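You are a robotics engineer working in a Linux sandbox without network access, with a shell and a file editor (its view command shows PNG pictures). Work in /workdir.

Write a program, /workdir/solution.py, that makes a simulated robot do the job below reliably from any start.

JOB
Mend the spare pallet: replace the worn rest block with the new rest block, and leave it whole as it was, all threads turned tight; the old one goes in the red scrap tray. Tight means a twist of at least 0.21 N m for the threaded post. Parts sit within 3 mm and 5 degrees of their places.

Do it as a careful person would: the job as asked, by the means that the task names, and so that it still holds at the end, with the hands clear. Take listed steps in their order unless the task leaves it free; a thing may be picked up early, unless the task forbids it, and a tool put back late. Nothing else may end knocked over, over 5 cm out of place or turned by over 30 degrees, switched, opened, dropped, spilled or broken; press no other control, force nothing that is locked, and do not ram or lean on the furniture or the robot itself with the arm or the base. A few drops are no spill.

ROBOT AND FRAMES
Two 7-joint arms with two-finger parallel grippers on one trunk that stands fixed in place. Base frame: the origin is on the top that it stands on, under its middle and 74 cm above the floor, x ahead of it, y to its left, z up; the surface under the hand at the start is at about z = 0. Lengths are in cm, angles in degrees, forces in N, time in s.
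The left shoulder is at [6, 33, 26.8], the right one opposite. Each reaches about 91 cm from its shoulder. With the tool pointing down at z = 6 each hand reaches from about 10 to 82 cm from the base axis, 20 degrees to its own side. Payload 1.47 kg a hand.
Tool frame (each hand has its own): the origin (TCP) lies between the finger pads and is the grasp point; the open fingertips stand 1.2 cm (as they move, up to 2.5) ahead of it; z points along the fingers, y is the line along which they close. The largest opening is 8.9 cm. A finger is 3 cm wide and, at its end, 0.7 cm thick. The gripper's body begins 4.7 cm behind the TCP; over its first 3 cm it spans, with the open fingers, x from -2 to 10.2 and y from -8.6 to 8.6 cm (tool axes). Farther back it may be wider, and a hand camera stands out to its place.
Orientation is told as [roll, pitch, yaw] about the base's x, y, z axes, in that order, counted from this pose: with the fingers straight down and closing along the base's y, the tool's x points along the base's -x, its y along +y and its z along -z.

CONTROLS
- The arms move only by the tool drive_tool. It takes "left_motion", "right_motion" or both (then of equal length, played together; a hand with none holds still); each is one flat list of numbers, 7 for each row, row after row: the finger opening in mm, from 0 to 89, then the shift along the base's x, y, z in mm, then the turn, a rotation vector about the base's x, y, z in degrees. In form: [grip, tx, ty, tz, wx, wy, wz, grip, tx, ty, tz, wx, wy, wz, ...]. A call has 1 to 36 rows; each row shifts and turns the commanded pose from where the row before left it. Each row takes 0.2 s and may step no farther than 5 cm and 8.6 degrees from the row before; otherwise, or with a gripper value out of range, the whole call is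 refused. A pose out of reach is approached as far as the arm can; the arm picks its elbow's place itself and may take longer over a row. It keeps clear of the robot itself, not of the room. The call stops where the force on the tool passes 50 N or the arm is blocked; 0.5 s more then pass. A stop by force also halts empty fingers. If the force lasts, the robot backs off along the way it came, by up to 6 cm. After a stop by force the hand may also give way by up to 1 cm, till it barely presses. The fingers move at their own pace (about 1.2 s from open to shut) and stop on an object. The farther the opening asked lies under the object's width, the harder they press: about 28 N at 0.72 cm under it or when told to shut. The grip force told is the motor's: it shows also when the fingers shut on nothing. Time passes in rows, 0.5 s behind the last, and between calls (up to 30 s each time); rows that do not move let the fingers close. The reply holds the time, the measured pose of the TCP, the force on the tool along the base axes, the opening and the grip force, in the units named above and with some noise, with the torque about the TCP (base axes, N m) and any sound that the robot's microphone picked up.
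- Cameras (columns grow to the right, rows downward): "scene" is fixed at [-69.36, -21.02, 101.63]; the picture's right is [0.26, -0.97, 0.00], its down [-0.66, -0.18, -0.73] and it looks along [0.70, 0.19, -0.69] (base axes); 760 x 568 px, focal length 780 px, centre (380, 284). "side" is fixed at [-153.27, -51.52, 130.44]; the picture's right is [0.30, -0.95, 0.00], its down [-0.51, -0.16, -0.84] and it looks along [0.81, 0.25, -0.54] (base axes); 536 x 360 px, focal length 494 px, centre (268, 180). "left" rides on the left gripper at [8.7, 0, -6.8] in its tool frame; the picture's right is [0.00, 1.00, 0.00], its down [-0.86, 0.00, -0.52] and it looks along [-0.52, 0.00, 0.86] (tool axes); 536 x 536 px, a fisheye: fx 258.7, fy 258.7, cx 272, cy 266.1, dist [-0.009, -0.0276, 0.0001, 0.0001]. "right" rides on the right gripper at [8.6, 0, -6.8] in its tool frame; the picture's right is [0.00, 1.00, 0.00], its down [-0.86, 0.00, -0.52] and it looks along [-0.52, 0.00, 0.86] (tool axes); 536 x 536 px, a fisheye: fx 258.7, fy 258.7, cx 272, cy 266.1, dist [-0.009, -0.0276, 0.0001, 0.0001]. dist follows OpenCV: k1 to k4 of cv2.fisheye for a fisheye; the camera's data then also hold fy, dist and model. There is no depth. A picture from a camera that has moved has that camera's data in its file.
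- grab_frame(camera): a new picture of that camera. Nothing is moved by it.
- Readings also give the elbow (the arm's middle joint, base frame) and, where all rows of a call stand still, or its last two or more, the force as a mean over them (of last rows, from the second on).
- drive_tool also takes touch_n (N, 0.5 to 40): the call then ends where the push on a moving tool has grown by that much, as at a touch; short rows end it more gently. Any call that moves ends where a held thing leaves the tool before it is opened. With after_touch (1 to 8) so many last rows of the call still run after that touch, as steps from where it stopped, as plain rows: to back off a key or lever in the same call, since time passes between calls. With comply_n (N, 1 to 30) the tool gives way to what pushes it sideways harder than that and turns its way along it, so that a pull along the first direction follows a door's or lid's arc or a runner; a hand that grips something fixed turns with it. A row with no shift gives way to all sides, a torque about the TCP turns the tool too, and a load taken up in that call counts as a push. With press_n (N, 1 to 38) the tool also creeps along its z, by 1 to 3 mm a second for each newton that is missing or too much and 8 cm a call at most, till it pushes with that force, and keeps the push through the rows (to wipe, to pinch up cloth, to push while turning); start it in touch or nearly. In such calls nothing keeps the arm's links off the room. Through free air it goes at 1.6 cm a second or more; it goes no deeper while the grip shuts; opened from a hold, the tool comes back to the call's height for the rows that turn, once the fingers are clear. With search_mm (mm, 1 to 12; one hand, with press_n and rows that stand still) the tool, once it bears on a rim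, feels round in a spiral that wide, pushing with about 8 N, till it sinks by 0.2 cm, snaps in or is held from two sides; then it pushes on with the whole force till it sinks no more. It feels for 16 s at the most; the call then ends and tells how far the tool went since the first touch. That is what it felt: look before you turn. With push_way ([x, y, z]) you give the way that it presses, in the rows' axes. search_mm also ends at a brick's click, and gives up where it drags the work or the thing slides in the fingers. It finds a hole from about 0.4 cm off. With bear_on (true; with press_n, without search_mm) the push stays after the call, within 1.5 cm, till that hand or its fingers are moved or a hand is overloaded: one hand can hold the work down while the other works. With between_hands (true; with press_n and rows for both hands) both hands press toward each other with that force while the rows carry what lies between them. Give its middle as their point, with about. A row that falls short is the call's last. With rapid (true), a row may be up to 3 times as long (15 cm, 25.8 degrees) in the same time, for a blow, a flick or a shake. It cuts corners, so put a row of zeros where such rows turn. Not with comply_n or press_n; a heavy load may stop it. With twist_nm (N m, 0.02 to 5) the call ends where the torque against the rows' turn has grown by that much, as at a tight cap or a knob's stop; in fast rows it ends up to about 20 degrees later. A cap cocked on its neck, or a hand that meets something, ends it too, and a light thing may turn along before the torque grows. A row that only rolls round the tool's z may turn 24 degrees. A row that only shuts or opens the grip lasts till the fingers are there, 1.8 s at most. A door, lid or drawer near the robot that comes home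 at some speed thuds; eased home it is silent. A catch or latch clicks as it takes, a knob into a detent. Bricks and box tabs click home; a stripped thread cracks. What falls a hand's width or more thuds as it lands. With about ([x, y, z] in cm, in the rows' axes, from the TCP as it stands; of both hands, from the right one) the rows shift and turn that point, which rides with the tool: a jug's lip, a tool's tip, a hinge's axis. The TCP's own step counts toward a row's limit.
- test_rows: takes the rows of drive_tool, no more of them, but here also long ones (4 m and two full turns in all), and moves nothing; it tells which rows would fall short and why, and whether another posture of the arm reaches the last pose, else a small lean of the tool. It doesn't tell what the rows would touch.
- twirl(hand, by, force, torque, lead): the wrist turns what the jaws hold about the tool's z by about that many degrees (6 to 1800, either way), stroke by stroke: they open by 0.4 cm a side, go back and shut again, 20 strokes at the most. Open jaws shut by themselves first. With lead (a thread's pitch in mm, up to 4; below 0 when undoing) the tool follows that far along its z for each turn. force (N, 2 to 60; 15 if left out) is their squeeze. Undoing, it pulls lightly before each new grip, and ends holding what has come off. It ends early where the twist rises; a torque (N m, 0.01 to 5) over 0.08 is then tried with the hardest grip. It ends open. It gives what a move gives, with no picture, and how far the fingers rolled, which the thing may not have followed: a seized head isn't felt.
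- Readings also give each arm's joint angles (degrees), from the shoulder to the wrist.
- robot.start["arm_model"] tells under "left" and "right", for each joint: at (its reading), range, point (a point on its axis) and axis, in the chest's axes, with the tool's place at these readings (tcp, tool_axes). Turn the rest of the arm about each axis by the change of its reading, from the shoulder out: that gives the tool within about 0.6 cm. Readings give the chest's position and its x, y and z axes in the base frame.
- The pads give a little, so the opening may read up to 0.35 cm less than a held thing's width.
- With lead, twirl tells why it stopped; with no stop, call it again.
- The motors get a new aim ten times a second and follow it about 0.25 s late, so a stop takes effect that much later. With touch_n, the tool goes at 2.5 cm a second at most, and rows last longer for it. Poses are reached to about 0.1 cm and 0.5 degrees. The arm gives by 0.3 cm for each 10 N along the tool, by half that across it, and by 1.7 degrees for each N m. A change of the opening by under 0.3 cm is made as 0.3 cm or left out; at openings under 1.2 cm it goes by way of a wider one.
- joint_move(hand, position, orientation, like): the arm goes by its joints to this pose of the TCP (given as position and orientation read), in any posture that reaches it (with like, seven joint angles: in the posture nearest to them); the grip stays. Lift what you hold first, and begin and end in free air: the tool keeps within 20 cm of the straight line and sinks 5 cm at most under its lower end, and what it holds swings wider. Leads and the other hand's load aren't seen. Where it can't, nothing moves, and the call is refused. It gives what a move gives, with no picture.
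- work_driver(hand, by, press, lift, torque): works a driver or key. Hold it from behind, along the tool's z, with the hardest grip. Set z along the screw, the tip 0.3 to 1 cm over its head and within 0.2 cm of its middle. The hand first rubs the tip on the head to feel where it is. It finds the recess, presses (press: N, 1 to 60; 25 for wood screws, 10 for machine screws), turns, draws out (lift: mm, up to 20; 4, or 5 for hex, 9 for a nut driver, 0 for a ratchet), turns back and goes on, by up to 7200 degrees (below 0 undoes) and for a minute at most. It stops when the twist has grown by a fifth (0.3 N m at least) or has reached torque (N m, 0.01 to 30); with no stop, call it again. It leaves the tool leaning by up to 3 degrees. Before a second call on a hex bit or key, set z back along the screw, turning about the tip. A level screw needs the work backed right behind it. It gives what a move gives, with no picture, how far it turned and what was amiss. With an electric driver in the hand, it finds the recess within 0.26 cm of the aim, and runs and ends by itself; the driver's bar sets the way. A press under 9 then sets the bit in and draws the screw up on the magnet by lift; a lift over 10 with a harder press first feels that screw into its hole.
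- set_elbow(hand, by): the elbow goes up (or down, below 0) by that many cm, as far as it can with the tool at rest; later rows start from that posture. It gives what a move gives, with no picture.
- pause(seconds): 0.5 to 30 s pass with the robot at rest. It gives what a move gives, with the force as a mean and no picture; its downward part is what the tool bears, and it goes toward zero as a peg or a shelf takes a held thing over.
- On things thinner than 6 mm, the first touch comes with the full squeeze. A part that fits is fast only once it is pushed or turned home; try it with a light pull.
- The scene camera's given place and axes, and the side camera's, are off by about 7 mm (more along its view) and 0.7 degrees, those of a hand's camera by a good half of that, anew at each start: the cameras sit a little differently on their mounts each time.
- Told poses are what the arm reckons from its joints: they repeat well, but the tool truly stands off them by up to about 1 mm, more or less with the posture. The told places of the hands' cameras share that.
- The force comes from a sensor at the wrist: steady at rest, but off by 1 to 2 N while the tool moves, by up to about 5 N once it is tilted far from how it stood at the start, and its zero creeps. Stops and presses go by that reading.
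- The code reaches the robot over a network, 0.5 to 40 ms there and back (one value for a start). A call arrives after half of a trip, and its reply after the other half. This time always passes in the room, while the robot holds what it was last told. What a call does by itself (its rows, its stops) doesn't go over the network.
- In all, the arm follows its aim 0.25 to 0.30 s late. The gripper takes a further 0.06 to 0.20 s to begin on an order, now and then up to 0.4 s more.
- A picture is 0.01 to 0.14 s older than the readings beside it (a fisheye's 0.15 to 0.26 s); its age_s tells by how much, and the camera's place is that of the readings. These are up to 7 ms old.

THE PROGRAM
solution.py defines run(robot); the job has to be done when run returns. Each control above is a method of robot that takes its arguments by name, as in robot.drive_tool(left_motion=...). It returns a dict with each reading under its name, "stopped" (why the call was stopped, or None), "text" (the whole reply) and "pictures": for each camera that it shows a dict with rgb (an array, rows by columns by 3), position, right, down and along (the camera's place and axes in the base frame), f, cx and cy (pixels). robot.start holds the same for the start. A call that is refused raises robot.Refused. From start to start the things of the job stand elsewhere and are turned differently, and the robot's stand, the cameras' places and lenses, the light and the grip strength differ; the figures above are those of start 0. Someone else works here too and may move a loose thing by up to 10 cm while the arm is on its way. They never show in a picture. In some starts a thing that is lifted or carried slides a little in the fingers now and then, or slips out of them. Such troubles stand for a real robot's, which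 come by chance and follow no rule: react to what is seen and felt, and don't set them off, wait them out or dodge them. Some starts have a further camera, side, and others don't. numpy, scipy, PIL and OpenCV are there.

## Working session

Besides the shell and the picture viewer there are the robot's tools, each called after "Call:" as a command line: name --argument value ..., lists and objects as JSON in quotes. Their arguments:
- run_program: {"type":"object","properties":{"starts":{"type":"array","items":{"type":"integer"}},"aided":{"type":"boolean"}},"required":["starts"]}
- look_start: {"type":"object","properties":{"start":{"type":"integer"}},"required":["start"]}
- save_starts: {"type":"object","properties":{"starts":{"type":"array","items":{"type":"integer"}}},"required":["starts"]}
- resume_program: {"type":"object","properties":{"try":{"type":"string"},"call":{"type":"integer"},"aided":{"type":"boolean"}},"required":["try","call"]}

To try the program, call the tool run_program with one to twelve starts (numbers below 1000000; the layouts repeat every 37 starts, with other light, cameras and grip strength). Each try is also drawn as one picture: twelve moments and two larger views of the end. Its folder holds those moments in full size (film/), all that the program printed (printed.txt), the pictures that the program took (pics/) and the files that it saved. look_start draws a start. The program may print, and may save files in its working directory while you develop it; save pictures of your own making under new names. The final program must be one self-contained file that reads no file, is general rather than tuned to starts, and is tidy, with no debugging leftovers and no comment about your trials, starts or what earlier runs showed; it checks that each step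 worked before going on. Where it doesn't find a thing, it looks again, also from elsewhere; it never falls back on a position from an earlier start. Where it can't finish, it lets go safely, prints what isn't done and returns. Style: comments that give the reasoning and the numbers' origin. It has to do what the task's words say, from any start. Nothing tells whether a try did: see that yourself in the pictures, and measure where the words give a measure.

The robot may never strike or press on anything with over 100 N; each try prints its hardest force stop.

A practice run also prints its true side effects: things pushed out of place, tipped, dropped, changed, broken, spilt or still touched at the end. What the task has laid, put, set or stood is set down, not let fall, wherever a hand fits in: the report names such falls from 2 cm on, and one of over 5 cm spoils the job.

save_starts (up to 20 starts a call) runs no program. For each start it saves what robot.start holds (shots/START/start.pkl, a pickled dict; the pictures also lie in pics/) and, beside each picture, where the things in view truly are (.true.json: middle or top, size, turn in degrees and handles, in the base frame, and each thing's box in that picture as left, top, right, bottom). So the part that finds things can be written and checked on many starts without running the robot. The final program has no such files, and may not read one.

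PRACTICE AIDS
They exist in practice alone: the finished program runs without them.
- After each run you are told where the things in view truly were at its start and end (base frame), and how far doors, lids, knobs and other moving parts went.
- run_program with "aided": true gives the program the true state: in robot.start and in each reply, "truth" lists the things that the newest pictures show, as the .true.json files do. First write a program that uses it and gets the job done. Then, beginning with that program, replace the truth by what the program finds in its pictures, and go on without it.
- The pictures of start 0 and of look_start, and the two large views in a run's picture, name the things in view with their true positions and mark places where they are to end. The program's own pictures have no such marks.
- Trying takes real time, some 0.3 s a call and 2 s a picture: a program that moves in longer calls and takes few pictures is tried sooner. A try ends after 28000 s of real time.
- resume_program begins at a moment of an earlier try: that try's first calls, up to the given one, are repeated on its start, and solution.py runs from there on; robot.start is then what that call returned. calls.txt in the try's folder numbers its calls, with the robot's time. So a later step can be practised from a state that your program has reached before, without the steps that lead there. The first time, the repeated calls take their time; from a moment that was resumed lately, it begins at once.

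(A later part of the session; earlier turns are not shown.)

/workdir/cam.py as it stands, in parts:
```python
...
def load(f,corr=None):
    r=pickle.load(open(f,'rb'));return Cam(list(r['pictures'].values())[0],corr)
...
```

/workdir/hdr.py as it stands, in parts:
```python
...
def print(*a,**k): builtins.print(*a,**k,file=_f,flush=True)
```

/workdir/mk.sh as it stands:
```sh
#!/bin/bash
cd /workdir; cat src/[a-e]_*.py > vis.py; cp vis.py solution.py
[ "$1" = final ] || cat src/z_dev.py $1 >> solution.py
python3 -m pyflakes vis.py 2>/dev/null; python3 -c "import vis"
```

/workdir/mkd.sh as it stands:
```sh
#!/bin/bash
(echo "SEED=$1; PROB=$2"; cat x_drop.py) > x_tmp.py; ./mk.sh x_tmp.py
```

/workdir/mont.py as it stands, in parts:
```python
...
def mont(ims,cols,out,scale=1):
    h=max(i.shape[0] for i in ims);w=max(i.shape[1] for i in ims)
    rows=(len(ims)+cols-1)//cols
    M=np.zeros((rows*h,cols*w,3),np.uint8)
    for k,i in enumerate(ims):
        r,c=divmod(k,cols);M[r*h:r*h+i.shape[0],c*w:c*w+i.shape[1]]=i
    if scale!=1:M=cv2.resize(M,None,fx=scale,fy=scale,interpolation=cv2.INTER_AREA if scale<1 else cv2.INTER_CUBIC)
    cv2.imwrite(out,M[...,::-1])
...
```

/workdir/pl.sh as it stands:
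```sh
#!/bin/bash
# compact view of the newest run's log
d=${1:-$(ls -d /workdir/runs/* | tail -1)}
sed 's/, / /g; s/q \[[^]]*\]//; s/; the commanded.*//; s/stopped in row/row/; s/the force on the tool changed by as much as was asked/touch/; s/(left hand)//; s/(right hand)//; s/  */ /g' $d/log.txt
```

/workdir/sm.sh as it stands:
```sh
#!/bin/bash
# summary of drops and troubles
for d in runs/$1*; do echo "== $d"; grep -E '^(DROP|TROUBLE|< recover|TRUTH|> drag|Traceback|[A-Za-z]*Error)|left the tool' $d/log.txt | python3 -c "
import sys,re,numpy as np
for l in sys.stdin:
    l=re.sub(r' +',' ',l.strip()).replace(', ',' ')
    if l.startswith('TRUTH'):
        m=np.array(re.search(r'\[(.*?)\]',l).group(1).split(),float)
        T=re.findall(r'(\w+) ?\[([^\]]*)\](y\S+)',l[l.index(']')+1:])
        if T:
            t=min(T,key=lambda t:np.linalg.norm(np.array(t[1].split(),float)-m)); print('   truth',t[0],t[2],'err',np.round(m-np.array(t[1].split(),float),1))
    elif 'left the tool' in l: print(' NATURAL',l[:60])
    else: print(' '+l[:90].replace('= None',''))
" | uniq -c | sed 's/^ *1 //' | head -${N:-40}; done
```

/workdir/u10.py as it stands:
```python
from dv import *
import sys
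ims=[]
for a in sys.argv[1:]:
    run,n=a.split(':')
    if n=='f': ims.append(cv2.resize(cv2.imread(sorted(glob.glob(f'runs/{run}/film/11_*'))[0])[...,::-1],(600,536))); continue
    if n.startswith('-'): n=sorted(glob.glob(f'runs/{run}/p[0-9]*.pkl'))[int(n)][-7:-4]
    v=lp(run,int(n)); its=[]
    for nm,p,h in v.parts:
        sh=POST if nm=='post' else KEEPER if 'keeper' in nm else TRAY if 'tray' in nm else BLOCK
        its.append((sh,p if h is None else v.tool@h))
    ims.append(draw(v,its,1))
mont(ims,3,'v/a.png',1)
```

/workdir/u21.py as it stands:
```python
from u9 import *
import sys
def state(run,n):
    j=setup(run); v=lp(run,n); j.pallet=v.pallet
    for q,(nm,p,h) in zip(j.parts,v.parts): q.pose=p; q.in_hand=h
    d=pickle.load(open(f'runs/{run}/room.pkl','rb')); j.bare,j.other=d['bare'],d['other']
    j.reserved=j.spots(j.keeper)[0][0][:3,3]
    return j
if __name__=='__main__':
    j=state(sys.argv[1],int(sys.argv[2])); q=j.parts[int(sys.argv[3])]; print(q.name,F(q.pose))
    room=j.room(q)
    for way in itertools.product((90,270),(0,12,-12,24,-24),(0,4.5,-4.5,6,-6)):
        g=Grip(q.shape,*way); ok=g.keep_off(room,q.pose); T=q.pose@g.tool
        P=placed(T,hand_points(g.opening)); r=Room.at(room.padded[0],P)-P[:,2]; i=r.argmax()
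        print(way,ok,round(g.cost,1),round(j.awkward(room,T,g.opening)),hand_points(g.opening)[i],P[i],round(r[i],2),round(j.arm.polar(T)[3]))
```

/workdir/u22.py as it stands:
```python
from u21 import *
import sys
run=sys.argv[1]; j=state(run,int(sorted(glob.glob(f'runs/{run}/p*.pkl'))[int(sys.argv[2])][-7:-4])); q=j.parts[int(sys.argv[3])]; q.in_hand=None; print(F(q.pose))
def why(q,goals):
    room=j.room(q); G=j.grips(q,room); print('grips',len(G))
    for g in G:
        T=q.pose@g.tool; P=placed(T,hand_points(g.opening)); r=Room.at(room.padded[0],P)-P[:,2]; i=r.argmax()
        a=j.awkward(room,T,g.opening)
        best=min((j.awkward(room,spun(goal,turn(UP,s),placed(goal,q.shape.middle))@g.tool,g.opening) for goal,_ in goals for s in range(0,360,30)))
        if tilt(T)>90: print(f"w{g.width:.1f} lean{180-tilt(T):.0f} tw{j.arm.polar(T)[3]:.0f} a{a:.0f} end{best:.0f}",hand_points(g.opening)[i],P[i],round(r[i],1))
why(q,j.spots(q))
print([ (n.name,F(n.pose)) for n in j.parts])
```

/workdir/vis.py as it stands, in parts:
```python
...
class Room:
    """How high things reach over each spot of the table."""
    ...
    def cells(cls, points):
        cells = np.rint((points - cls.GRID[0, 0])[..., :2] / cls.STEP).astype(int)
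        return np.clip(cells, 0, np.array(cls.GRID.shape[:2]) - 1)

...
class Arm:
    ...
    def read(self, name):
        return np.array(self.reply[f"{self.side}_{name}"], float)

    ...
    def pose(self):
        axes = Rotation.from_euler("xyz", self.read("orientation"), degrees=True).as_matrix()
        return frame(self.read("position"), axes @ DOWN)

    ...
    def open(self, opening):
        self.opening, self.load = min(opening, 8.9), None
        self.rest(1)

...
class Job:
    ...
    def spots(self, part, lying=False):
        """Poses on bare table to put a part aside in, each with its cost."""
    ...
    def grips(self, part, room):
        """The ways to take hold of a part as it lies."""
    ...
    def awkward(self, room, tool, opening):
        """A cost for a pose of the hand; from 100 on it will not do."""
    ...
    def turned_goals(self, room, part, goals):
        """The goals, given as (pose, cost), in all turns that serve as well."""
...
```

```bash
cd /workdir; cat > u27.py <<'EOF'
import pickle,glob,sys,re
import numpy as np
for d in sorted(sum([glob.glob(f'runs/{r}_*') for r in sys.argv[1:]],[])):
    try: log=open(d+'/log.txt').read()
    except: continue
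    if 'INSPECT' not in log: continue
    T=pickle.load(open(sorted(glob.glob(d+'/p[0-9]*.pkl'))[-1],'rb'))['truth']
    if not T: continue
    pal=[t for t in T if t['name']=='spare pallet']
    k=[t for t in T if t['name']=='keeper plate']
    ps=[t for t in T if t['name']=='threaded post']
    if not pal: continue
    y=pal[0]['yaw']
    fell=re.findall(r'< recover <post[^>]*t(\d+)',log)
    print(d[5:],[(round((t['yaw']-y+180)%360-180),t['foot_top_z'][0]) for t in ps],k and (round((k[0]['yaw']-y+180)%360-180),k[0]['foot_top_z'][0]),fell, re.findall(r'< creep *= \((0\.[2-9]\d)',log))
EOF
python3 u27.py 043 038 033 032 031 030 029 028 034 035 036 037 | cut -c1-170
```

```text
028_start72 [(-56, 4.6), (-96, 4.6)] (0, 3.6) [] ['0.43', '0.42', '0.40']
029_start72 [(-57, 4.6), (-95, 4.6)] (0, 3.6) [] ['0.39', '0.44', '0.43']
030_start74 [(0, 4.6), (-45, 4.6)] (-179, 3.6) [] ['0.42', '0.41', '0.48']
030_start77 [(8, 4.6), (-28, 4.6)] (-180, 3.6) [] ['0.41', '0.46', '0.40', '0.40', '0.46', '0.40']
030_start81 [(-54, 4.6), (17, 4.6)] (0, 3.6) ['28'] ['0.41', '0.42', '0.46']
030_start82 [(-28, 4.6), (-56, 4.6)] (-1, 3.6) [] ['0.42', '0.45', '0.40']
030_start84 [(105, 4.6), (-79, 4.6)] (-180, 3.6) ['89'] ['0.44', '0.41', '0.45']
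030_start85 [(9, 4.6), (-28, 4.6)] (-180, 3.6) [] ['0.40', '0.41', '0.46']
031_start80 [(-6, 4.6), (7, 4.6)] (0, 3.6) ['0'] ['0.41', '0.43', '0.43']
032_start100 [(13, 4.6), (-30, 4.6)] (0, 3.6) [] ['0.39', '0.44', '0.42']
032_start101 [(10, 4.6), (-94, 4.6)] (0, 3.6) [] ['0.40', '0.43', '0.42']
032_start102 [(-54, 4.6), (-96, 4.6)] (0, 3.6) [] ['0.39', '0.43', '0.50']
032_start103 [(-8, 4.6), (-42, 4.6)] (0, 3.6) [] ['0.41', '0.48', '0.39']
032_start104 [(67, 4.6), (-98, 4.6)] (0, 3.6) ['0'] ['0.43', '0.39', '0.39']
032_start105 [(3, 4.6), (-26, 4.6)] (-1, 3.6) ['90', '90'] ['0.40', '0.42', '0.41']
032_start106 [(-51, 4.6), (-93, 4.6)] (1, 3.6) [] ['0.39', '0.42', '0.39']
032_start107 [(85, 4.6), (-24, 4.6)] (0, 3.6) ['105'] ['0.40', '0.39', '0.50', '0.40']
032_start108 [(-43, 4.6), (-120, 4.6)] (0, 3.6) [] ['0.48', '0.42', '0.43']
032_start109 [(-52, 4.6), (-99, 4.6)] (0, 3.6) [] ['0.39', '0.46', '0.46']
032_start110 [(-3, 4.6), (-44, 4.6)] (0, 3.6) [] ['0.45', '0.41', '0.49']
032_start111 [(-1, 4.6), (-44, 4.6)] (1, 3.6) [] ['0.47', '0.39', '0.40']
033_start105 [(2, 4.6), (-41, 4.6)] (0, 3.6) [] ['0.39', '0.45', '0.47']
033_start106 [(-80, 4.6), (-95, 4.6)] (0, 3.6) [] ['0.43', '0.44', '0.46']
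033_start108 [(-43, 4.6), (-118, 4.6)] (0, 3.6) [] ['0.44', '0.43', '0.44']
033_start112 [(9, 4.6), (-25, 4.6)] (0, 3.6) [] ['0.46', '0.41', '0.47', '0.45']
033_start113 [(1, 4.6), (-44, 4.6)] (0, 3.6) [] ['0.45', '0.40', '0.45']
033_start114 [(13, 4.6), (-28, 4.6)] (-180, 3.6) [] ['0.42', '0.42', '0.48']
033_start115 [(-1, 4.6), (-42, 4.6)] (0, 3.6) [] ['0.42', '0.41', '0.45']
033_start116 [(-37, 4.6), (-80, 4.6)] (0, 3.6) [] ['0.39', '0.43', '0.50']
033_start117 [(-3, 4.6), (-44, 4.6)] (0, 3.6) [] ['0.39', '0.42', '0.47']
033_start118 [(-56, 4.6), (-96, 4.6)] (0, 3.6) [] ['0.39', '0.45', '0.50']
033_start119 [(-49, 4.6), (-98, 4.6)] (-180, 3.6) [] ['0.45', '0.39', '0.43']
033_start120 [(13, 4.6), (-25, 4.6)] (0, 3.6) [] ['0.41', '0.40', '0.43']
038_start105 [(5, 4.6), (-42, 4.6)] (0, 3.6) [] ['0.39', '0.48', '0.44']
038_start106 [(-54, 4.6), (-93, 4.6)] (0, 3.6) [] ['0.39', '0.42', '0.48']
038_start116 [(-36, 4.6), (-77, 4.6)] (0, 3.6) [] ['0.44', '0.42', '0.42']
038_start121 [(-37, 4.6), (-77, 4.6)] (0, 3.6) [] ['0.42', '0.39', '0.41']
038_start122 [(60, 4.6), (-27, 4.6)] (0, 3.6) ['0', '0'] ['0.39', '0.39', '0.48']
038_start123 [(14, 4.6), (-29, 4.6)] (0, 3.6) [] ['0.46', '0.42', '0.49']
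038_start124 [(-63, 4.6), (-92, 4.6)] (0, 3.6) [] ['0.41', '0.47', '0.43']
038_start125 [(-54, 4.6), (-93, 4.6)] (0, 3.6) [] ['0.41', '0.42', '0.48']
038_start126 [(5, 4.6), (-45, 4.6)] (0, 3.6) ['0', '0', '0', '0', '0'] ['0.40', '0.40', '0.48']
038_start128 [(18, 4.6), (-26, 4.6)] (0, 3.6) [] ['0.43', '0.40', '0.49']
038_start129 [(-5, 4.6), (57, 4.6)] (0, 3.6) ['0'] ['0.43', '0.45', '0.47']
043_start122 [(14, 4.6), (-30, 4.6)] (0, 3.6) [] ['0.45', '0.41', '0.47']
043_start126 [(-7, 4.6), (-40, 4.6)] (0, 3.6) [] ['0.40', '0.41', '0.39']
043_start129 [(-4, 4.6), (-42, 4.6)] (0, 3.6) [] ['0.39', '0.46', '0.44']
043_start130 [(-51, 4.6), (-96, 4.6)] (0, 3.6) [] ['0.47', '0.43', '0.44']
043_start131 [(-53, 4.6), (-95, 4.6)] (0, 3.6) [] ['0.42', '0.46', '0.45']
043_start132 [(17, 4.6), (-30, 4.6)] (0, 3.6) [] ['0.48', '0.39', '0.49']
043_start133 [(13, 4.6), (77, 4.6)] (0, 3.6) ['93'] ['0.40', '0.42', '0.50']
043_start134 [(-25, 4.6), (-69, 4.6)] (1, 3.6) [] ['0.43', '0.42', '0.42']
043_start135 [(-55, 4.6), (-93, 4.6)] (0, 3.6) [] ['0.39', '0.44', '0.44']
043_start136 [(16, 4.6), (-31, 4.6)] (0, 3.6) [] ['0.49', '0.41', '0.41']
043_start137 [(14, 4.6), (-32, 4.6)] (0, 3.6) [] ['0.45', '0.39', '0.42']
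043_start83 [(12, 4.6), (-31, 4.6)] (0, 3.6) [] ['0.43', '0.42', '0.39']
```

```bash
cd /workdir; ./mkd.sh 77 "(0.3,0.4,0.6,0.6,0.4,0.3)"
```

```text
(no output)
```

Call:
run_program --starts '[140,141,142,143,144,145,146,147,148,149,150,151]' --aided true

```text
start 140: the program ran to its end; ended at 729 s after 481 calls; force stops 0; side effects: none; picture: runs/044_start140/film.png
truly, at the start (base frame, cm): new rest block middle [5.6, 14.9, 3.3], turned -106.0 degrees; keeper plate middle [27.0, 22.5, 4.1], turned -135.0 degrees; threaded post middle [31.3, 26.7, 11.5], turned -135.0 degrees; threaded post middle [22.8, 18.2, 11.5], turned -135.0 degrees; worn rest block middle [27.0, 22.5, 5.7], turned -135.0 degrees; red scrap tray top [15.1, -7.4, 0.4], turned -103.0 degrees; leaflet middle [50.0, -2.8, 13.3], turned -135.0 degrees; post stand middle [53.1, 32.0, 1.5], turned -117.0 degrees
truly, at the end (base frame, cm): new rest block middle [27.0, 22.5, 5.7], turned 45.0 degrees; keeper plate middle [27.0, 22.6, 4.1], turned -135.0 degrees; threaded post middle [31.2, 26.7, 11.4], turned -140.0 degrees; threaded post middle [22.7, 18.3, 11.4], turned 177.0 degrees; worn rest block middle [15.0, -7.6, 3.7], turned 138.0 degrees; red scrap tray top [15.1, -7.4, 0.4], turned -103.0 degrees; spare pallet middle [30.7, 18.8, 3.0], turned -135.0 degrees; leaflet middle [50.0, -2.8, 13.3], turned -135.0 degrees; post stand middle [53.1, 32.0, 1.5], turned -117.0 degrees; scrap tray middle [15.1, -7.4, 2.5], turned -103.0 degrees
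Trouble to put the new block on: it is not where it was.
The pallet is mended.

start 141: the program ran to its end; ended at 882 s after 1874 calls; force stops 0; side effects: none; picture: runs/044_start141/film.png
truly, at the start (base frame, cm): new rest block middle [29.5, -48.6, 3.3], turned -11.0 degrees; keeper plate middle [27.0, -29.6, 4.1], turned -45.0 degrees; threaded post middle [22.8, -25.3, 11.5], turned -45.0 degrees; threaded post middle [31.3, -33.8, 11.5], turned -45.0 degrees; worn rest block middle [27.0, -29.6, 5.7], turned -45.0 degrees; red scrap tray top [51.0, -48.6, 0.4], turned -75.0 degrees; leaflet middle [52.1, -1.7, 13.3], turned -43.0 degrees; scrap tray middle [51.0, -48.6, 2.5], turned -75.0 degrees; spare pallet middle [30.7, -25.8, 3.0], turned -45.0 degrees
truly, at the end (base frame, cm): new rest block middle [27.0, -29.5, 5.7], turned -45.0 degrees; keeper plate middle [27.0, -29.6, 4.1], turned -46.0 degrees; threaded post middle [9.9, -27.9, 1.5], turned 7.0 degrees; threaded post middle [57.0, -31.4, 6.9], turned -61.0 degrees; worn rest block middle [51.0, -48.6, 3.7], turned -14.0 degrees; red scrap tray top [51.0, -48.6, 0.4], turned -75.0 degrees; post stand middle [7.0, -18.2, 1.5], turned -61.0 degrees; spare pallet middle [30.7, -25.8, 3.0], turned -45.0 degrees
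Trouble to take post 1 off: it slipped out of the fingers.
Trouble to take post 2 off: it does not touch down.
Trouble to take post 2 off: the hand could not get round it.
Trouble to take post 2 off: the hand could not get round it.
Trouble to take post 2 off: the hand could not get round it.
Trouble to take post 2 off: the hand could not get round it.
Trouble to take the keeper plate off: it slipped out of the fingers.
Trouble to put the new block on: it slipped out of the fingers.
Trouble to put the keeper plate back: it slipped out of the fingers.
Trouble to put the keeper plate back: the hand could not get round it.
Trouble to put the keeper plate back: the hand could not get round it.
Trouble to screw post 1 on: it sits too far askew in the fingers to be turned.
Trouble to screw post 1 on: it slipped out of the fingers.
Trouble to screw post 1 on: the arm finds no way there.
Trouble to screw post 1 on: the arm finds no way there.
Trouble to screw post 1 on: the arm finds no way there.
Trouble to screw post 1 on: the arm finds no way there.
Trouble to screw post 1 on: the arm finds no way there.
Trouble to screw post 1 on: the arm finds no way there.
Trouble to screw post 1 on: the arm finds no way there.
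Not done: screw post 1 on, and all after it (the arm finds no way there).

start 142: the program ran to its end; ended at 819 s after 555 calls; force stops 0; side effects: none; picture: runs/044_start142/film.png
truly, at the start (base frame, cm): new rest block middle [9.8, 9.7, 3.3], turned 164.0 degrees; keeper plate middle [23.5, 26.0, 4.1], turned -135.0 degrees; threaded post middle [27.7, 30.3, 11.5], turned -135.0 degrees; threaded post middle [19.2, 21.8, 11.5], turned -135.0 degrees; worn rest block middle [23.5, 26.0, 5.7], turned -135.0 degrees; red scrap tray top [15.7, -6.4, 0.4], turned -148.0 degrees; post stand middle [32.7, 49.0, 1.5], turned -126.0 degrees; spare pallet middle [27.2, 22.3, 3.0], turned -135.0 degrees
truly, at the end (base frame, cm): new rest block middle [23.4, 26.0, 5.7], turned -135.0 degrees; keeper plate middle [23.4, 26.0, 4.1], turned -135.0 degrees; threaded post middle [27.7, 30.3, 11.4], turned -104.0 degrees; threaded post middle [19.2, 21.8, 11.4], turned 169.0 degrees; worn rest block middle [15.4, -6.4, 3.7], turned 122.0 degrees; red scrap tray top [15.7, -6.4, 0.4], turned -148.0 degrees; spare pallet middle [27.1, 22.3, 3.0], turned -135.0 degrees; post stand middle [32.7, 49.0, 1.5], turned -126.0 degrees; leaflet middle [57.2, 9.3, 13.3], turned -144.0 degrees; scrap tray middle [15.7, -6.4, 2.5], turned -148.0 degrees
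Trouble to put the new block on: it slipped out of the fingers.
Trouble to put the new block on: the arm fell short.
Trouble to screw post 2 on: the arm fell short.
The pallet is mended.

start 143: the program ran to its end; ended at 759 s after 479 calls; force stops 0; side effects: none; picture: runs/044_start143/film.png
truly, at the start (base frame, cm): new rest block middle [24.5, -49.2, 3.3], turned -105.0 degrees; keeper plate middle [27.0, -29.6, 4.1], turned -45.0 degrees; threaded post middle [22.8, -25.3, 11.5], turned -45.0 degrees; threaded post middle [31.3, -33.8, 11.5], turned -45.0 degrees; worn rest block middle [27.0, -29.6, 5.7], turned -45.0 degrees; red scrap tray top [60.0, -40.1, 0.4], turned -62.0 degrees; leaflet middle [44.5, -1.6, 13.3], turned -29.0 degrees; scrap tray middle [60.0, -40.1, 2.5], turned -62.0 degrees; spare pallet middle [30.7, -25.8, 3.0], turned -45.0 degrees
truly, at the end (base frame, cm): new rest block middle [27.0, -29.7, 5.7], turned -44.0 degrees; keeper plate middle [26.9, -29.7, 4.1], turned -45.0 degrees; threaded post middle [22.7, -25.5, 11.4], turned -99.0 degrees; threaded post middle [31.2, -33.9, 11.4], turned -141.0 degrees; worn rest block middle [60.2, -40.3, 3.7], turned -42.0 degrees; red scrap tray top [60.0, -40.1, 0.4], turned -62.0 degrees; spare pallet middle [30.7, -26.0, 3.0], turned -45.0 degrees; post stand middle [12.1, -13.8, 1.5], turned -27.0 degrees; leaflet middle [44.5, -1.6, 13.3], turned -29.0 degrees; scrap tray middle [60.0, -40.1, 2.5], turned -62.0 degrees
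Trouble to put the worn block in the tray: it slipped out of the fingers.
Trouble to put the new block on: it is not where it was.
The pallet is mended.

start 144: the program ran to its end; ended at 709 s after 478 calls; force stops 0; side effects: none; picture: runs/044_start144/film.png
truly, at the start (base frame, cm): new rest block middle [5.1, 12.3, 3.3], turned 163.0 degrees; keeper plate middle [27.0, 29.6, 4.1], turned -135.0 degrees; threaded post middle [31.3, 33.8, 11.5], turned -135.0 degrees; threaded post middle [22.8, 25.3, 11.5], turned -135.0 degrees; worn rest block middle [27.0, 29.6, 5.7], turned -135.0 degrees; red scrap tray top [17.9, -2.8, 0.4], turned -122.0 degrees; post stand middle [50.3, 45.2, 1.5], turned -157.0 degrees; spare pallet middle [30.7, 25.8, 3.0], turned -135.0 degrees
truly, at the end (base frame, cm): new rest block middle [27.0, 29.6, 5.7], turned -135.0 degrees; keeper plate middle [27.0, 29.6, 4.1], turned -135.0 degrees; threaded post middle [31.2, 33.8, 11.4], turned -122.0 degrees; threaded post middle [22.7, 25.3, 11.4], turned -163.0 degrees; worn rest block middle [18.0, -3.6, 3.7], turned 169.0 degrees; red scrap tray top [17.8, -2.8, 0.4], turned -122.0 degrees; spare pallet middle [30.7, 25.8, 3.0], turned -135.0 degrees; post stand middle [50.3, 45.2, 1.5], turned -157.0 degrees; scrap tray middle [17.8, -2.8, 2.5], turned -122.0 degrees
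Trouble to put the worn block in the tray: it slipped out of the fingers.
The pallet is mended.

start 145: the program ran to its end; ended at 855 s after 544 calls; force stops 0; side effects: none; picture: runs/044_start145/film.png
truly, at the start (base frame, cm): new rest block middle [21.0, 2.9, 3.3], turned -168.0 degrees; keeper plate middle [23.2, 25.0, 4.1], turned -90.0 degrees; threaded post middle [23.2, 31.0, 11.5], turned -90.0 degrees; threaded post middle [23.2, 19.0, 11.5], turned -90.0 degrees; worn rest block middle [23.2, 25.0, 5.7], turned -90.0 degrees; red scrap tray top [50.0, 1.8, 0.4], turned -60.0 degrees; leaflet middle [51.5, 37.2, 13.3], turned -96.0 degrees; spare pallet middle [28.4, 25.0, 3.0], turned -90.0 degrees; scrap tray middle [50.0, 1.8, 2.5], turned -60.0 degrees; post stand middle [18.5, 46.8, 1.5], turned -83.0 degrees
truly, at the end (base frame, cm): new rest block middle [23.2, 25.0, 5.7], turned -90.0 degrees; keeper plate middle [23.2, 25.0, 4.1], turned -90.0 degrees; threaded post middle [23.2, 31.0, 11.4], turned -133.0 degrees; threaded post middle [23.2, 19.0, 11.4], turned -75.0 degrees; worn rest block middle [53.0, 3.1, 3.6], turned 146.0 degrees; red scrap tray top [50.0, 2.1, 0.4], turned -60.0 degrees; spare pallet middle [28.5, 25.0, 3.0], turned -90.0 degrees; leaflet middle [51.5, 37.2, 13.3], turned -96.0 degrees; post stand middle [18.5, 46.8, 1.5], turned -83.0 degrees; scrap tray middle [50.0, 2.1, 2.5], turned -60.0 degrees
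Trouble to put the worn block in the tray: it slipped out of the fingers.
Trouble to screw post 2 on: the arm fell short.
The pallet is mended.

start 146: the program ran to its end; ended at 1114 s after 711 calls; force stops 1, the hardest at 50 N; side effects: none; picture: runs/044_start146/film.png
truly, at the start (base frame, cm): new rest block middle [29.1, -47.4, 3.3], turned -58.0 degrees; keeper plate middle [27.0, -29.6, 4.1], turned -45.0 degrees; threaded post middle [22.8, -25.3, 11.5], turned -45.0 degrees; threaded post middle [31.3, -33.8, 11.5], turned -45.0 degrees; worn rest block middle [27.0, -29.6, 5.7], turned -45.0 degrees; red scrap tray top [50.1, -44.1, 0.4], turned -21.0 degrees; leaflet middle [55.2, -6.9, 13.3], turned -40.0 degrees; scrap tray middle [50.1, -44.1, 2.5], turned -21.0 degrees; spare pallet middle [30.7, -25.8, 3.0], turned -45.0 degrees; post stand middle [12.9, -8.4, 1.5], turned -73.0 degrees
truly, at the end (base frame, cm): new rest block middle [27.0, -29.5, 5.7], turned -45.0 degrees; keeper plate middle [27.0, -29.5, 4.1], turned -45.0 degrees; threaded post middle [22.8, -25.3, 11.4], turned -78.0 degrees; threaded post middle [31.3, -33.8, 11.4], turned -163.0 degrees; worn rest block middle [50.1, -44.1, 3.7], turned -49.0 degrees; red scrap tray top [50.1, -44.1, 0.4], turned -21.0 degrees; spare pallet middle [30.7, -25.8, 3.0], turned -45.0 degrees; post stand middle [12.8, -8.4, 1.5], turned -73.0 degrees; scrap tray middle [50.1, -44.1, 2.5], turned -21.0 degrees; leaflet middle [55.2, -6.9, 13.3], turned -40.0 degrees
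Trouble to take post 1 off: it slipped out of the fingers.
Trouble to put the worn block in the tray: it slipped out of the fingers.
Trouble to put the new block on: it slipped out of the fingers.
Trouble to put the keeper plate back: it slipped out of the fingers.
Trouble to put the keeper plate back: the hand could not get round it.
Trouble to put the keeper plate back: the hand could not get round it.
Trouble to put the keeper plate back: the hand could not get round it.
Trouble to put the keeper plate back: the hand could not get round it.
Trouble to put the keeper plate back: the hand could not get round it.
Trouble to put the keeper plate back: the hand could not get round it.
Trouble to screw post 2 on: it slipped out of the fingers.
The pallet is mended.

start 147: the program ran to its end; ended at 919 s after 608 calls; force stops 1, the hardest at 50 N; side effects: none; picture: runs/044_start147/film.png
truly, at the start (base frame, cm): new rest block middle [11.0, 8.9, 3.3], turned -113.0 degrees; keeper plate middle [27.0, 22.5, 4.1], turned -135.0 degrees; threaded post middle [31.3, 26.7, 11.5], turned -135.0 degrees; threaded post middle [22.8, 18.2, 11.5], turned -135.0 degrees; worn rest block middle [27.0, 22.5, 5.7], turned -135.0 degrees; red scrap tray top [13.7, -9.7, 0.4], turned -142.0 degrees; leaflet middle [56.8, 0.1, 13.3], turned -146.0 degrees; post stand middle [49.0, 29.4, 1.5], turned -139.0 degrees
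truly, at the end (base frame, cm): new rest block middle [27.0, 22.5, 5.7], turned -135.0 degrees; keeper plate middle [26.9, 22.5, 4.1], turned -135.0 degrees; threaded post middle [31.2, 26.8, 11.4], turned -52.0 degrees; threaded post middle [22.7, 18.3, 11.4], turned -48.0 degrees; worn rest block middle [13.5, -9.4, 3.7], turned 128.0 degrees; red scrap tray top [13.7, -9.7, 0.4], turned -142.0 degrees; spare pallet middle [30.7, 18.8, 3.0], turned -135.0 degrees; post stand middle [49.0, 29.4, 1.5], turned -139.0 degrees; leaflet middle [56.8, 0.1, 13.3], turned -146.0 degrees; scrap tray middle [13.7, -9.7, 2.5], turned -142.0 degrees
Trouble to take post 1 off: the arm fell short.
Trouble to take post 2 off: it slipped out of the fingers.
Trouble to put the keeper plate back: it slipped out of the fingers.
Trouble to put the keeper plate back: the hand could not get round it.
Trouble to screw post 1 on: it slipped out of the fingers.
The pallet is mended.

start 148: the program ran to its end; ended at 1147 s after 751 calls; force stops 0; side effects: none; picture: runs/044_start148/film.png
truly, at the start (base frame, cm): new rest block middle [3.9, 13.3, 3.3], turned -126.0 degrees; keeper plate middle [27.0, 22.5, 4.1], turned -135.0 degrees; threaded post middle [31.3, 26.7, 11.5], turned -135.0 degrees; threaded post middle [22.8, 18.2, 11.5], turned -135.0 degrees; worn rest block middle [27.0, 22.5, 5.7], turned -135.0 degrees; red scrap tray top [12.1, -10.8, 0.4], turned -119.0 degrees; post stand middle [41.9, 44.0, 1.5], turned -171.0 degrees; leaflet middle [54.8, 3.6, 13.3], turned -122.0 degrees; spare pallet middle [30.7, 18.8, 3.0], turned -135.0 degrees
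truly, at the end (base frame, cm): new rest block middle [26.7, 22.6, 5.7], turned 46.0 degrees; keeper plate middle [26.7, 22.5, 4.1], turned -134.0 degrees; threaded post middle [30.9, 26.9, 11.4], turned 89.0 degrees; threaded post middle [22.6, 18.3, 11.4], turned -59.0 degrees; worn rest block middle [12.1, -10.9, 3.7], turned -148.0 degrees; red scrap tray top [12.1, -10.8, 0.4], turned -119.0 degrees; spare pallet middle [30.5, 18.9, 3.0], turned -134.0 degrees; post stand middle [42.3, 44.6, 1.5], turned -171.0 degrees; leaflet middle [54.8, 3.6, 13.3], turned -122.0 degrees; scrap tray middle [12.1, -10.8, 2.5], turned -119.0 degrees
Trouble to take post 2 off: it slipped out of the fingers.
Trouble to put the worn block in the tray: it slipped out of the fingers.
Trouble to put the worn block in the tray: something is in the fingers' way.
Trouble to put the new block on: it slipped out of the fingers.
Trouble to put the keeper plate back: it slipped out of the fingers.
Trouble to put the keeper plate back: the hand could not get round it.
Trouble to screw post 1 on: it slipped out of the fingers.
Trouble to screw post 1 on: the hand could not get round it.
Trouble to screw post 2 on: it slipped out of the fingers.
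The pallet is mended.

start 149: the program ran to its end; ended at 785 s after 488 calls; force stops 0; side effects: none; picture: runs/044_start149/film.png
truly, at the start (base frame, cm): new rest block middle [10.3, 16.8, 3.3], turned 101.0 degrees; keeper plate middle [27.0, 29.6, 4.1], turned -135.0 degrees; threaded post middle [31.3, 33.8, 11.5], turned -135.0 degrees; threaded post middle [22.8, 25.3, 11.5], turned -135.0 degrees; worn rest block middle [27.0, 29.6, 5.7], turned -135.0 degrees; red scrap tray top [18.4, -3.4, 0.4], turned -115.0 degrees; post stand middle [42.4, 43.8, 1.5], turned -138.0 degrees; spare pallet middle [30.7, 25.8, 3.0], turned -135.0 degrees
truly, at the end (base frame, cm): new rest block middle [23.7, 29.5, 4.6], turned -126.0 degrees; keeper plate middle [25.8, 48.6, 0.5], turned -120.0 degrees; threaded post middle [53.9, 33.6, 6.9], turned -60.0 degrees; threaded post middle [41.0, 15.7, 6.9], turned -39.0 degrees; worn rest block middle [18.3, -3.5, 3.7], turned 155.0 degrees; red scrap tray top [18.4, -3.4, 0.4], turned -115.0 degrees; spare pallet middle [30.7, 25.9, 3.0], turned -135.0 degrees; post stand middle [42.4, 43.8, 1.5], turned -138.0 degrees
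Trouble to take post 2 off: it does not touch down.
Trouble to put the worn block in the tray: it slipped out of the fingers.
Trouble to put the new block on: it slipped out of the fingers.
Trouble to put the new block on: the hand could not get round it.
Trouble to put the new block on: the hand could not get round it.
Trouble to put the new block on: the hand could not get round it.
Trouble to put the new block on: the hand could not get round it.
Trouble to put the new block on: the hand could not get round it.
Trouble to put the new block on: the hand could not get round it.
Trouble to put the new block on: the hand could not get round it.
Trouble to put the new block on: the hand could not get round it.
Not done: put the new block on, and all after it (the hand could not get round it).

start 150: the program ran to its end; ended at 845 s after 567 calls; force stops 0; side effects: none; picture: runs/044_start150/film.png
truly, at the start (base frame, cm): new rest block middle [1.7, 11.8, 3.3], turned 100.0 degrees; keeper plate middle [27.0, 22.5, 4.1], turned -135.0 degrees; threaded post middle [31.3, 26.7, 11.5], turned -135.0 degrees; threaded post middle [22.8, 18.2, 11.5], turned -135.0 degrees; worn rest block middle [27.0, 22.5, 5.7], turned -135.0 degrees; red scrap tray top [16.0, -8.1, 0.4], turned -106.0 degrees; post stand middle [37.3, 44.5, 1.5], turned -166.0 degrees; leaflet middle [58.0, 4.4, 13.3], turned -137.0 degrees; spare pallet middle [30.7, 18.8, 3.0], turned -135.0 degrees
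truly, at the end (base frame, cm): new rest block middle [27.0, 22.4, 5.7], turned -135.0 degrees; keeper plate middle [27.0, 22.4, 4.1], turned -135.0 degrees; threaded post middle [31.3, 26.7, 11.4], turned -12.0 degrees; threaded post middle [22.8, 18.2, 11.4], turned 171.0 degrees; worn rest block middle [16.3, -8.1, 3.7], turned 135.0 degrees; red scrap tray top [16.0, -8.1, 0.4], turned -106.0 degrees; spare pallet middle [30.7, 18.7, 3.0], turned -135.0 degrees; post stand middle [37.3, 44.5, 1.5], turned -166.0 degrees; leaflet middle [58.0, 4.4, 13.3], turned -137.0 degrees; scrap tray middle [16.0, -8.1, 2.5], turned -106.0 degrees
Trouble to put the new block on: it slipped out of the fingers.
Trouble to screw post 1 on: it is not where it was.
Trouble to screw post 1 on: it slipped out of the fingers.
Trouble to screw post 2 on: it sits too far askew in the fingers to be turned.
The pallet is mended.

start 151: the program ran to its end; ended at 754 s after 497 calls; force stops 0; side effects: none; picture: runs/044_start151/film.png
truly, at the start (base frame, cm): new rest block middle [12.5, 11.2, 3.3], turned 59.0 degrees; keeper plate middle [27.0, 29.6, 4.1], turned -135.0 degrees; threaded post middle [31.3, 33.8, 11.5], turned -135.0 degrees; threaded post middle [22.8, 25.3, 11.5], turned -135.0 degrees; worn rest block middle [27.0, 29.6, 5.7], turned -135.0 degrees; red scrap tray top [16.8, -5.9, 0.4], turned -138.0 degrees; post stand middle [44.7, 45.8, 1.5], turned -115.0 degrees; spare pallet middle [30.7, 25.8, 3.0], turned -135.0 degrees
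truly, at the end (base frame, cm): new rest block middle [27.0, 29.6, 5.7], turned 45.0 degrees; keeper plate middle [26.9, 29.6, 4.1], turned -135.0 degrees; threaded post middle [31.2, 33.8, 11.4], turned -119.0 degrees; threaded post middle [22.7, 25.3, 11.4], turned -163.0 degrees; worn rest block middle [16.8, -5.7, 3.7], turned 132.0 degrees; red scrap tray top [16.8, -5.9, 0.4], turned -138.0 degrees; spare pallet middle [30.7, 25.9, 3.0], turned -135.0 degrees; post stand middle [44.7, 45.8, 1.5], turned -115.0 degrees
Trouble to put the new block on: it slipped out of the fingers.
The pallet is mended.
```

```bash
cd /workdir; python3 u10.py 044_start149:-1 044_start149:f 044_start141:-1 044_start141:f; python3 u22.py 044_start149 -1 5; N=30 ./sm.sh 044_start149 | tail -24
```

```text
[26.12 27.48  5.49]y-126.0t105.6
grips 18
w6.6 lean16 tw-114 a22 end117 [-1.5  -4.    1.54] [27.88 28.08  4.2 ] -1.8
w6.6 lean16 tw66 a20 end117 [-1.5   4.    1.54] [26.14 25.63  4.2 ] -1.8
w6.6 lean22 tw-116 a13 end117 [-1.5  -4.    1.54] [27.69 27.66  3.87] -1.5
w6.6 lean22 tw64 a10 end117 [1.5  4.   1.54] [27.69 27.66  3.87] -1.5
w6.6 lean22 tw-112 a218 end117 [  0.     5.5  -21.33] [11.5  31.11 22.98] 7.0
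w6.6 lean22 tw68 a216 end117 [  0.    -5.5  -21.33] [11.5  31.11 22.98] 7.0
w6.6 lean33 tw-118 a11 end117 [-1.5  -4.    1.54] [27.44 27.2   3.67] -1.3
w6.6 lean33 tw62 a8 end117 [1.5  4.   1.54] [27.44 27.2   3.67] -1.3
w6.6 lean33 tw-109 a219 end117 [ -4.5   5.5 -24. ] [ 9.48 29.38 25.31] 4.7
w6.6 lean33 tw71 a217 end117 [  4.5  -5.5 -24. ] [ 9.48 29.38 25.31] 4.7
[('post', '[53.81 33.34  0.  ]y179.8t0.0'), ('post', '[40.98 15.46  0.  ]y59.9t0.0'), ('keeper plate', '[25.73 48.36  0.  ]y-119.9t0.0'), ('worn block', '[18.2  -3.79  0.4 ]y154.6t0.0'), ('scrap tray', '[18.14 -3.56  0.  ]y65.5t0.0'), ('new block', '[26.12 27.48  5.49]y-126.0t105.6')]
   truth worn y-153.0t67 err [-0.2 -0.2  0.2]
 < recover <worn block [28.75 24. 4.94]y-153.1t65.7>  cpu11.8
 DROP put the new 0.5 [21.46 18.61 4.77]y162.7t0.1
 NATURAL #307 t486.1 n11 [26.74 29.37 12.6] [0.2 0.3 -135.4] F [0.1 0
 TROUBLE it slipped out of the fingers
   truth new y-125.0t106 err [-0.1 -0.3  0.1]
 < recover <new block [26.18 27.46 5.57]y-125.2t106.1>  cpu3.7
 > drag <new block [26.18 27.46 5.57]y-125.2t106.1>
 TROUBLE the hand could not get round it
   truth new y-125.0t106 err [-0.2 -0.2  0.1]
 < recover <new block [26.15 27.5 5.57]y-125.4t106.1>  cpu2.8
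 > drag <new block [26.15 27.5 5.57]y-125.4t106.1>
 TROUBLE the hand could not get round it
   truth new y-125.0t106 err [-0.2 -0.2  0.1]
 < recover <new block [26.14 27.5 5.56]y-125.3t105.6>  cpu2.6
 > drag <new block [26.14 27.5 5.56]y-125.3t105.6>
 TROUBLE the hand could not get round it
   truth new y-125.0t106 err [-0.1 -0.2  0.1]
 < recover <new block [26.16 27.52 5.53]y-125.3t105.5>  cpu3.0
 > drag <new block [26.16 27.52 5.53]y-125.3t105.5>
 TROUBLE the hand could not get round it
   truth new y-125.0t106 err [-0.2 -0.2  0. ]
 < recover <new block [26.13 27.49 5.54]y-125.5t105.8>  cpu2.5
 > drag <new block [26.13 27.49 5.54]y-125.5t105.8>
```

View /workdir/v/a.png

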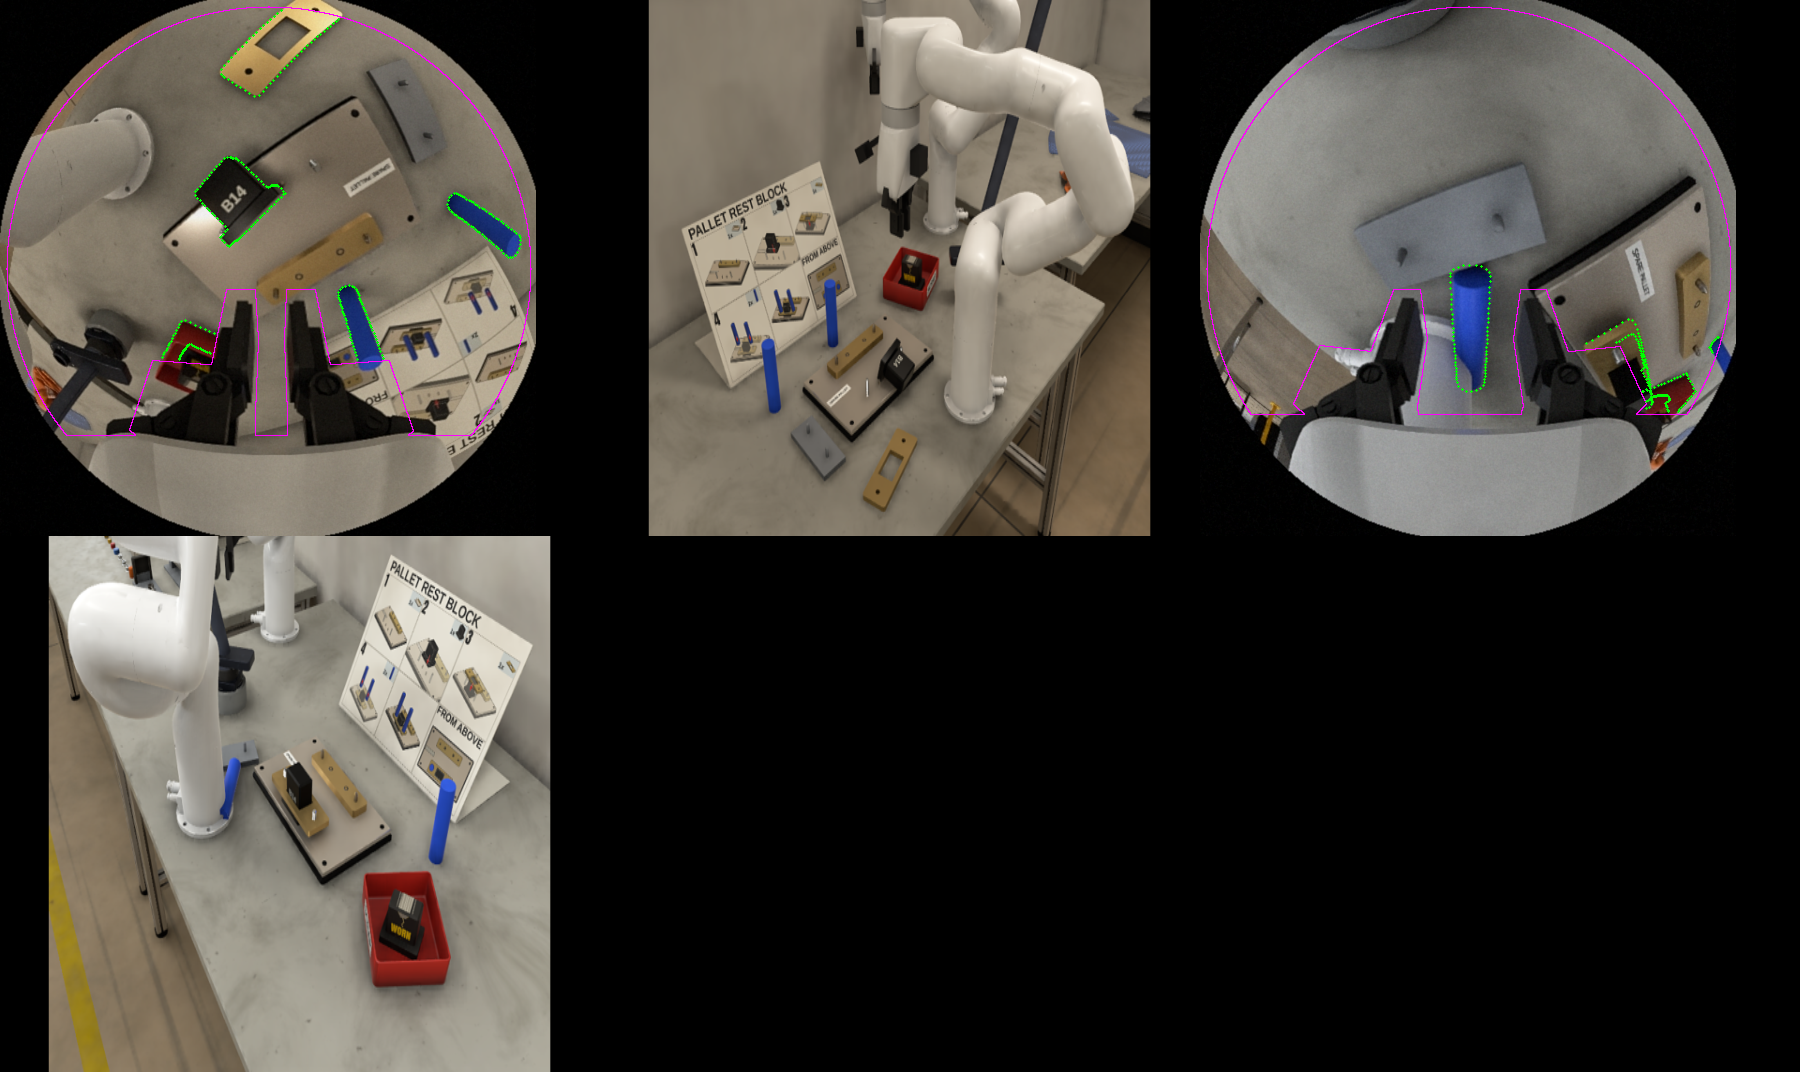

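```bash
cd /workdir; ./pl.sh runs/044_start149 | awk '/#307 /{f=1} f' | grep -A6 -m1 "< recover" | cut -c1-250; cat > u26.py <<'EOF'
from u21 import *
run=sys.argv[1]; j=state(run,int(sorted(glob.glob(f'runs/{run}/p*.pkl'))[int(sys.argv[2])][-7:-4])); q=j.parts[int(sys.argv[3])]; q.in_hand=None; print(F(q.pose))
room=j.room(q)
goals=j.spots(q,True)
for g,c in goals: print(F(g),round(c))
tg=j.turned_goals(room,q,goals); print(len(tg),[ (F(g),round(c)) for g,c in tg[:6]])
for g in j.grips(q,room):
    a=j.awkward(room,q.pose@g.tool,g.opening)
    if a<100:
        print(round(a),round(g.cost,1),sorted(round(j.awkward(room,goal@g.tool,g.opening)) for goal,_ in tg)[:5])
H=j.room().heights; im=np.dstack([np.clip(H*25,0,255),np.clip(H*9,0,255),j.bare*90]).astype(np.uint8)[::-1,::-1].copy()
for g,c in goals:
    i=Room.cells(g[:3,3]); cv2.circle(im,(int(im.shape[1]-1-i[1]),int(im.shape[0]-1-i[0])),2,(255,255,255),-1)
mont([cv2.resize(im,None,fx=3,fy=3)],1,'v/a.png',1)
EOF
python3 u26.py 044_start149 -1 5
```

```text
< recover <new block [26.18 27.46 5.57]y-125.2t106.1> = None cpu3.7
< choose <new block [26.18 27.46 5.57]y-125.2t106.1> = None 
< choose <new block [26.18 27.46 5.57]y-125.2t106.1> = None 
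> drag <new block [26.18 27.46 5.57]y-125.2t106.1>
 #322 t508.4 n1 [27.7 29.26 23.95] [-0.1 0.1 60.1] F [0.04 0.17 0.04] T 0.01 w 1.63 0.1 e [-14 40 48] 
 #323 test_rows every row is in reach
 #324 test_rows every row is in reach
[26.12 27.48  5.49]y-126.0t105.6
[51.58 57.35  2.89]y89.6t100.0 13
[54.58 54.35  2.89]y89.6t100.0 14
[48.58 60.35  2.89]y89.6t100.0 14
[55.58 50.35  2.89]y89.6t100.0 15
[44.58 61.35  2.89]y89.6t100.0 15
[40.58 62.35  2.89]y89.6t100.0 15
[36.58 62.35  2.89]y89.6t100.0 16
[50.58 53.35  2.89]y89.6t100.0 16
[47.58 56.35  2.89]y89.6t100.0 16
90 [('[51.58 57.35  2.89]y89.6t100.0', 31), ('[53.21 54.54  2.89]y149.6t100.0', 29), ('[54.83 54.1   2.89]y179.6t100.0', 25), ('[56.46 54.54  2.89]y-150.4t100.0', 23), ('[57.65 55.73  2.89]y-120.4t100.0', 22), ('[58.08 57.35  2.89]y-90.4t100.0', 21)]
22 5 [101, 101, 101, 101, 101]
20 5 [101, 101, 101, 101, 101]
13 5 [102, 102, 102, 102, 102]
10 5 [102, 102, 102, 102, 102]
11 5 [104, 104, 104, 104, 104]
8 5 [104, 104, 104, 104, 104]
```

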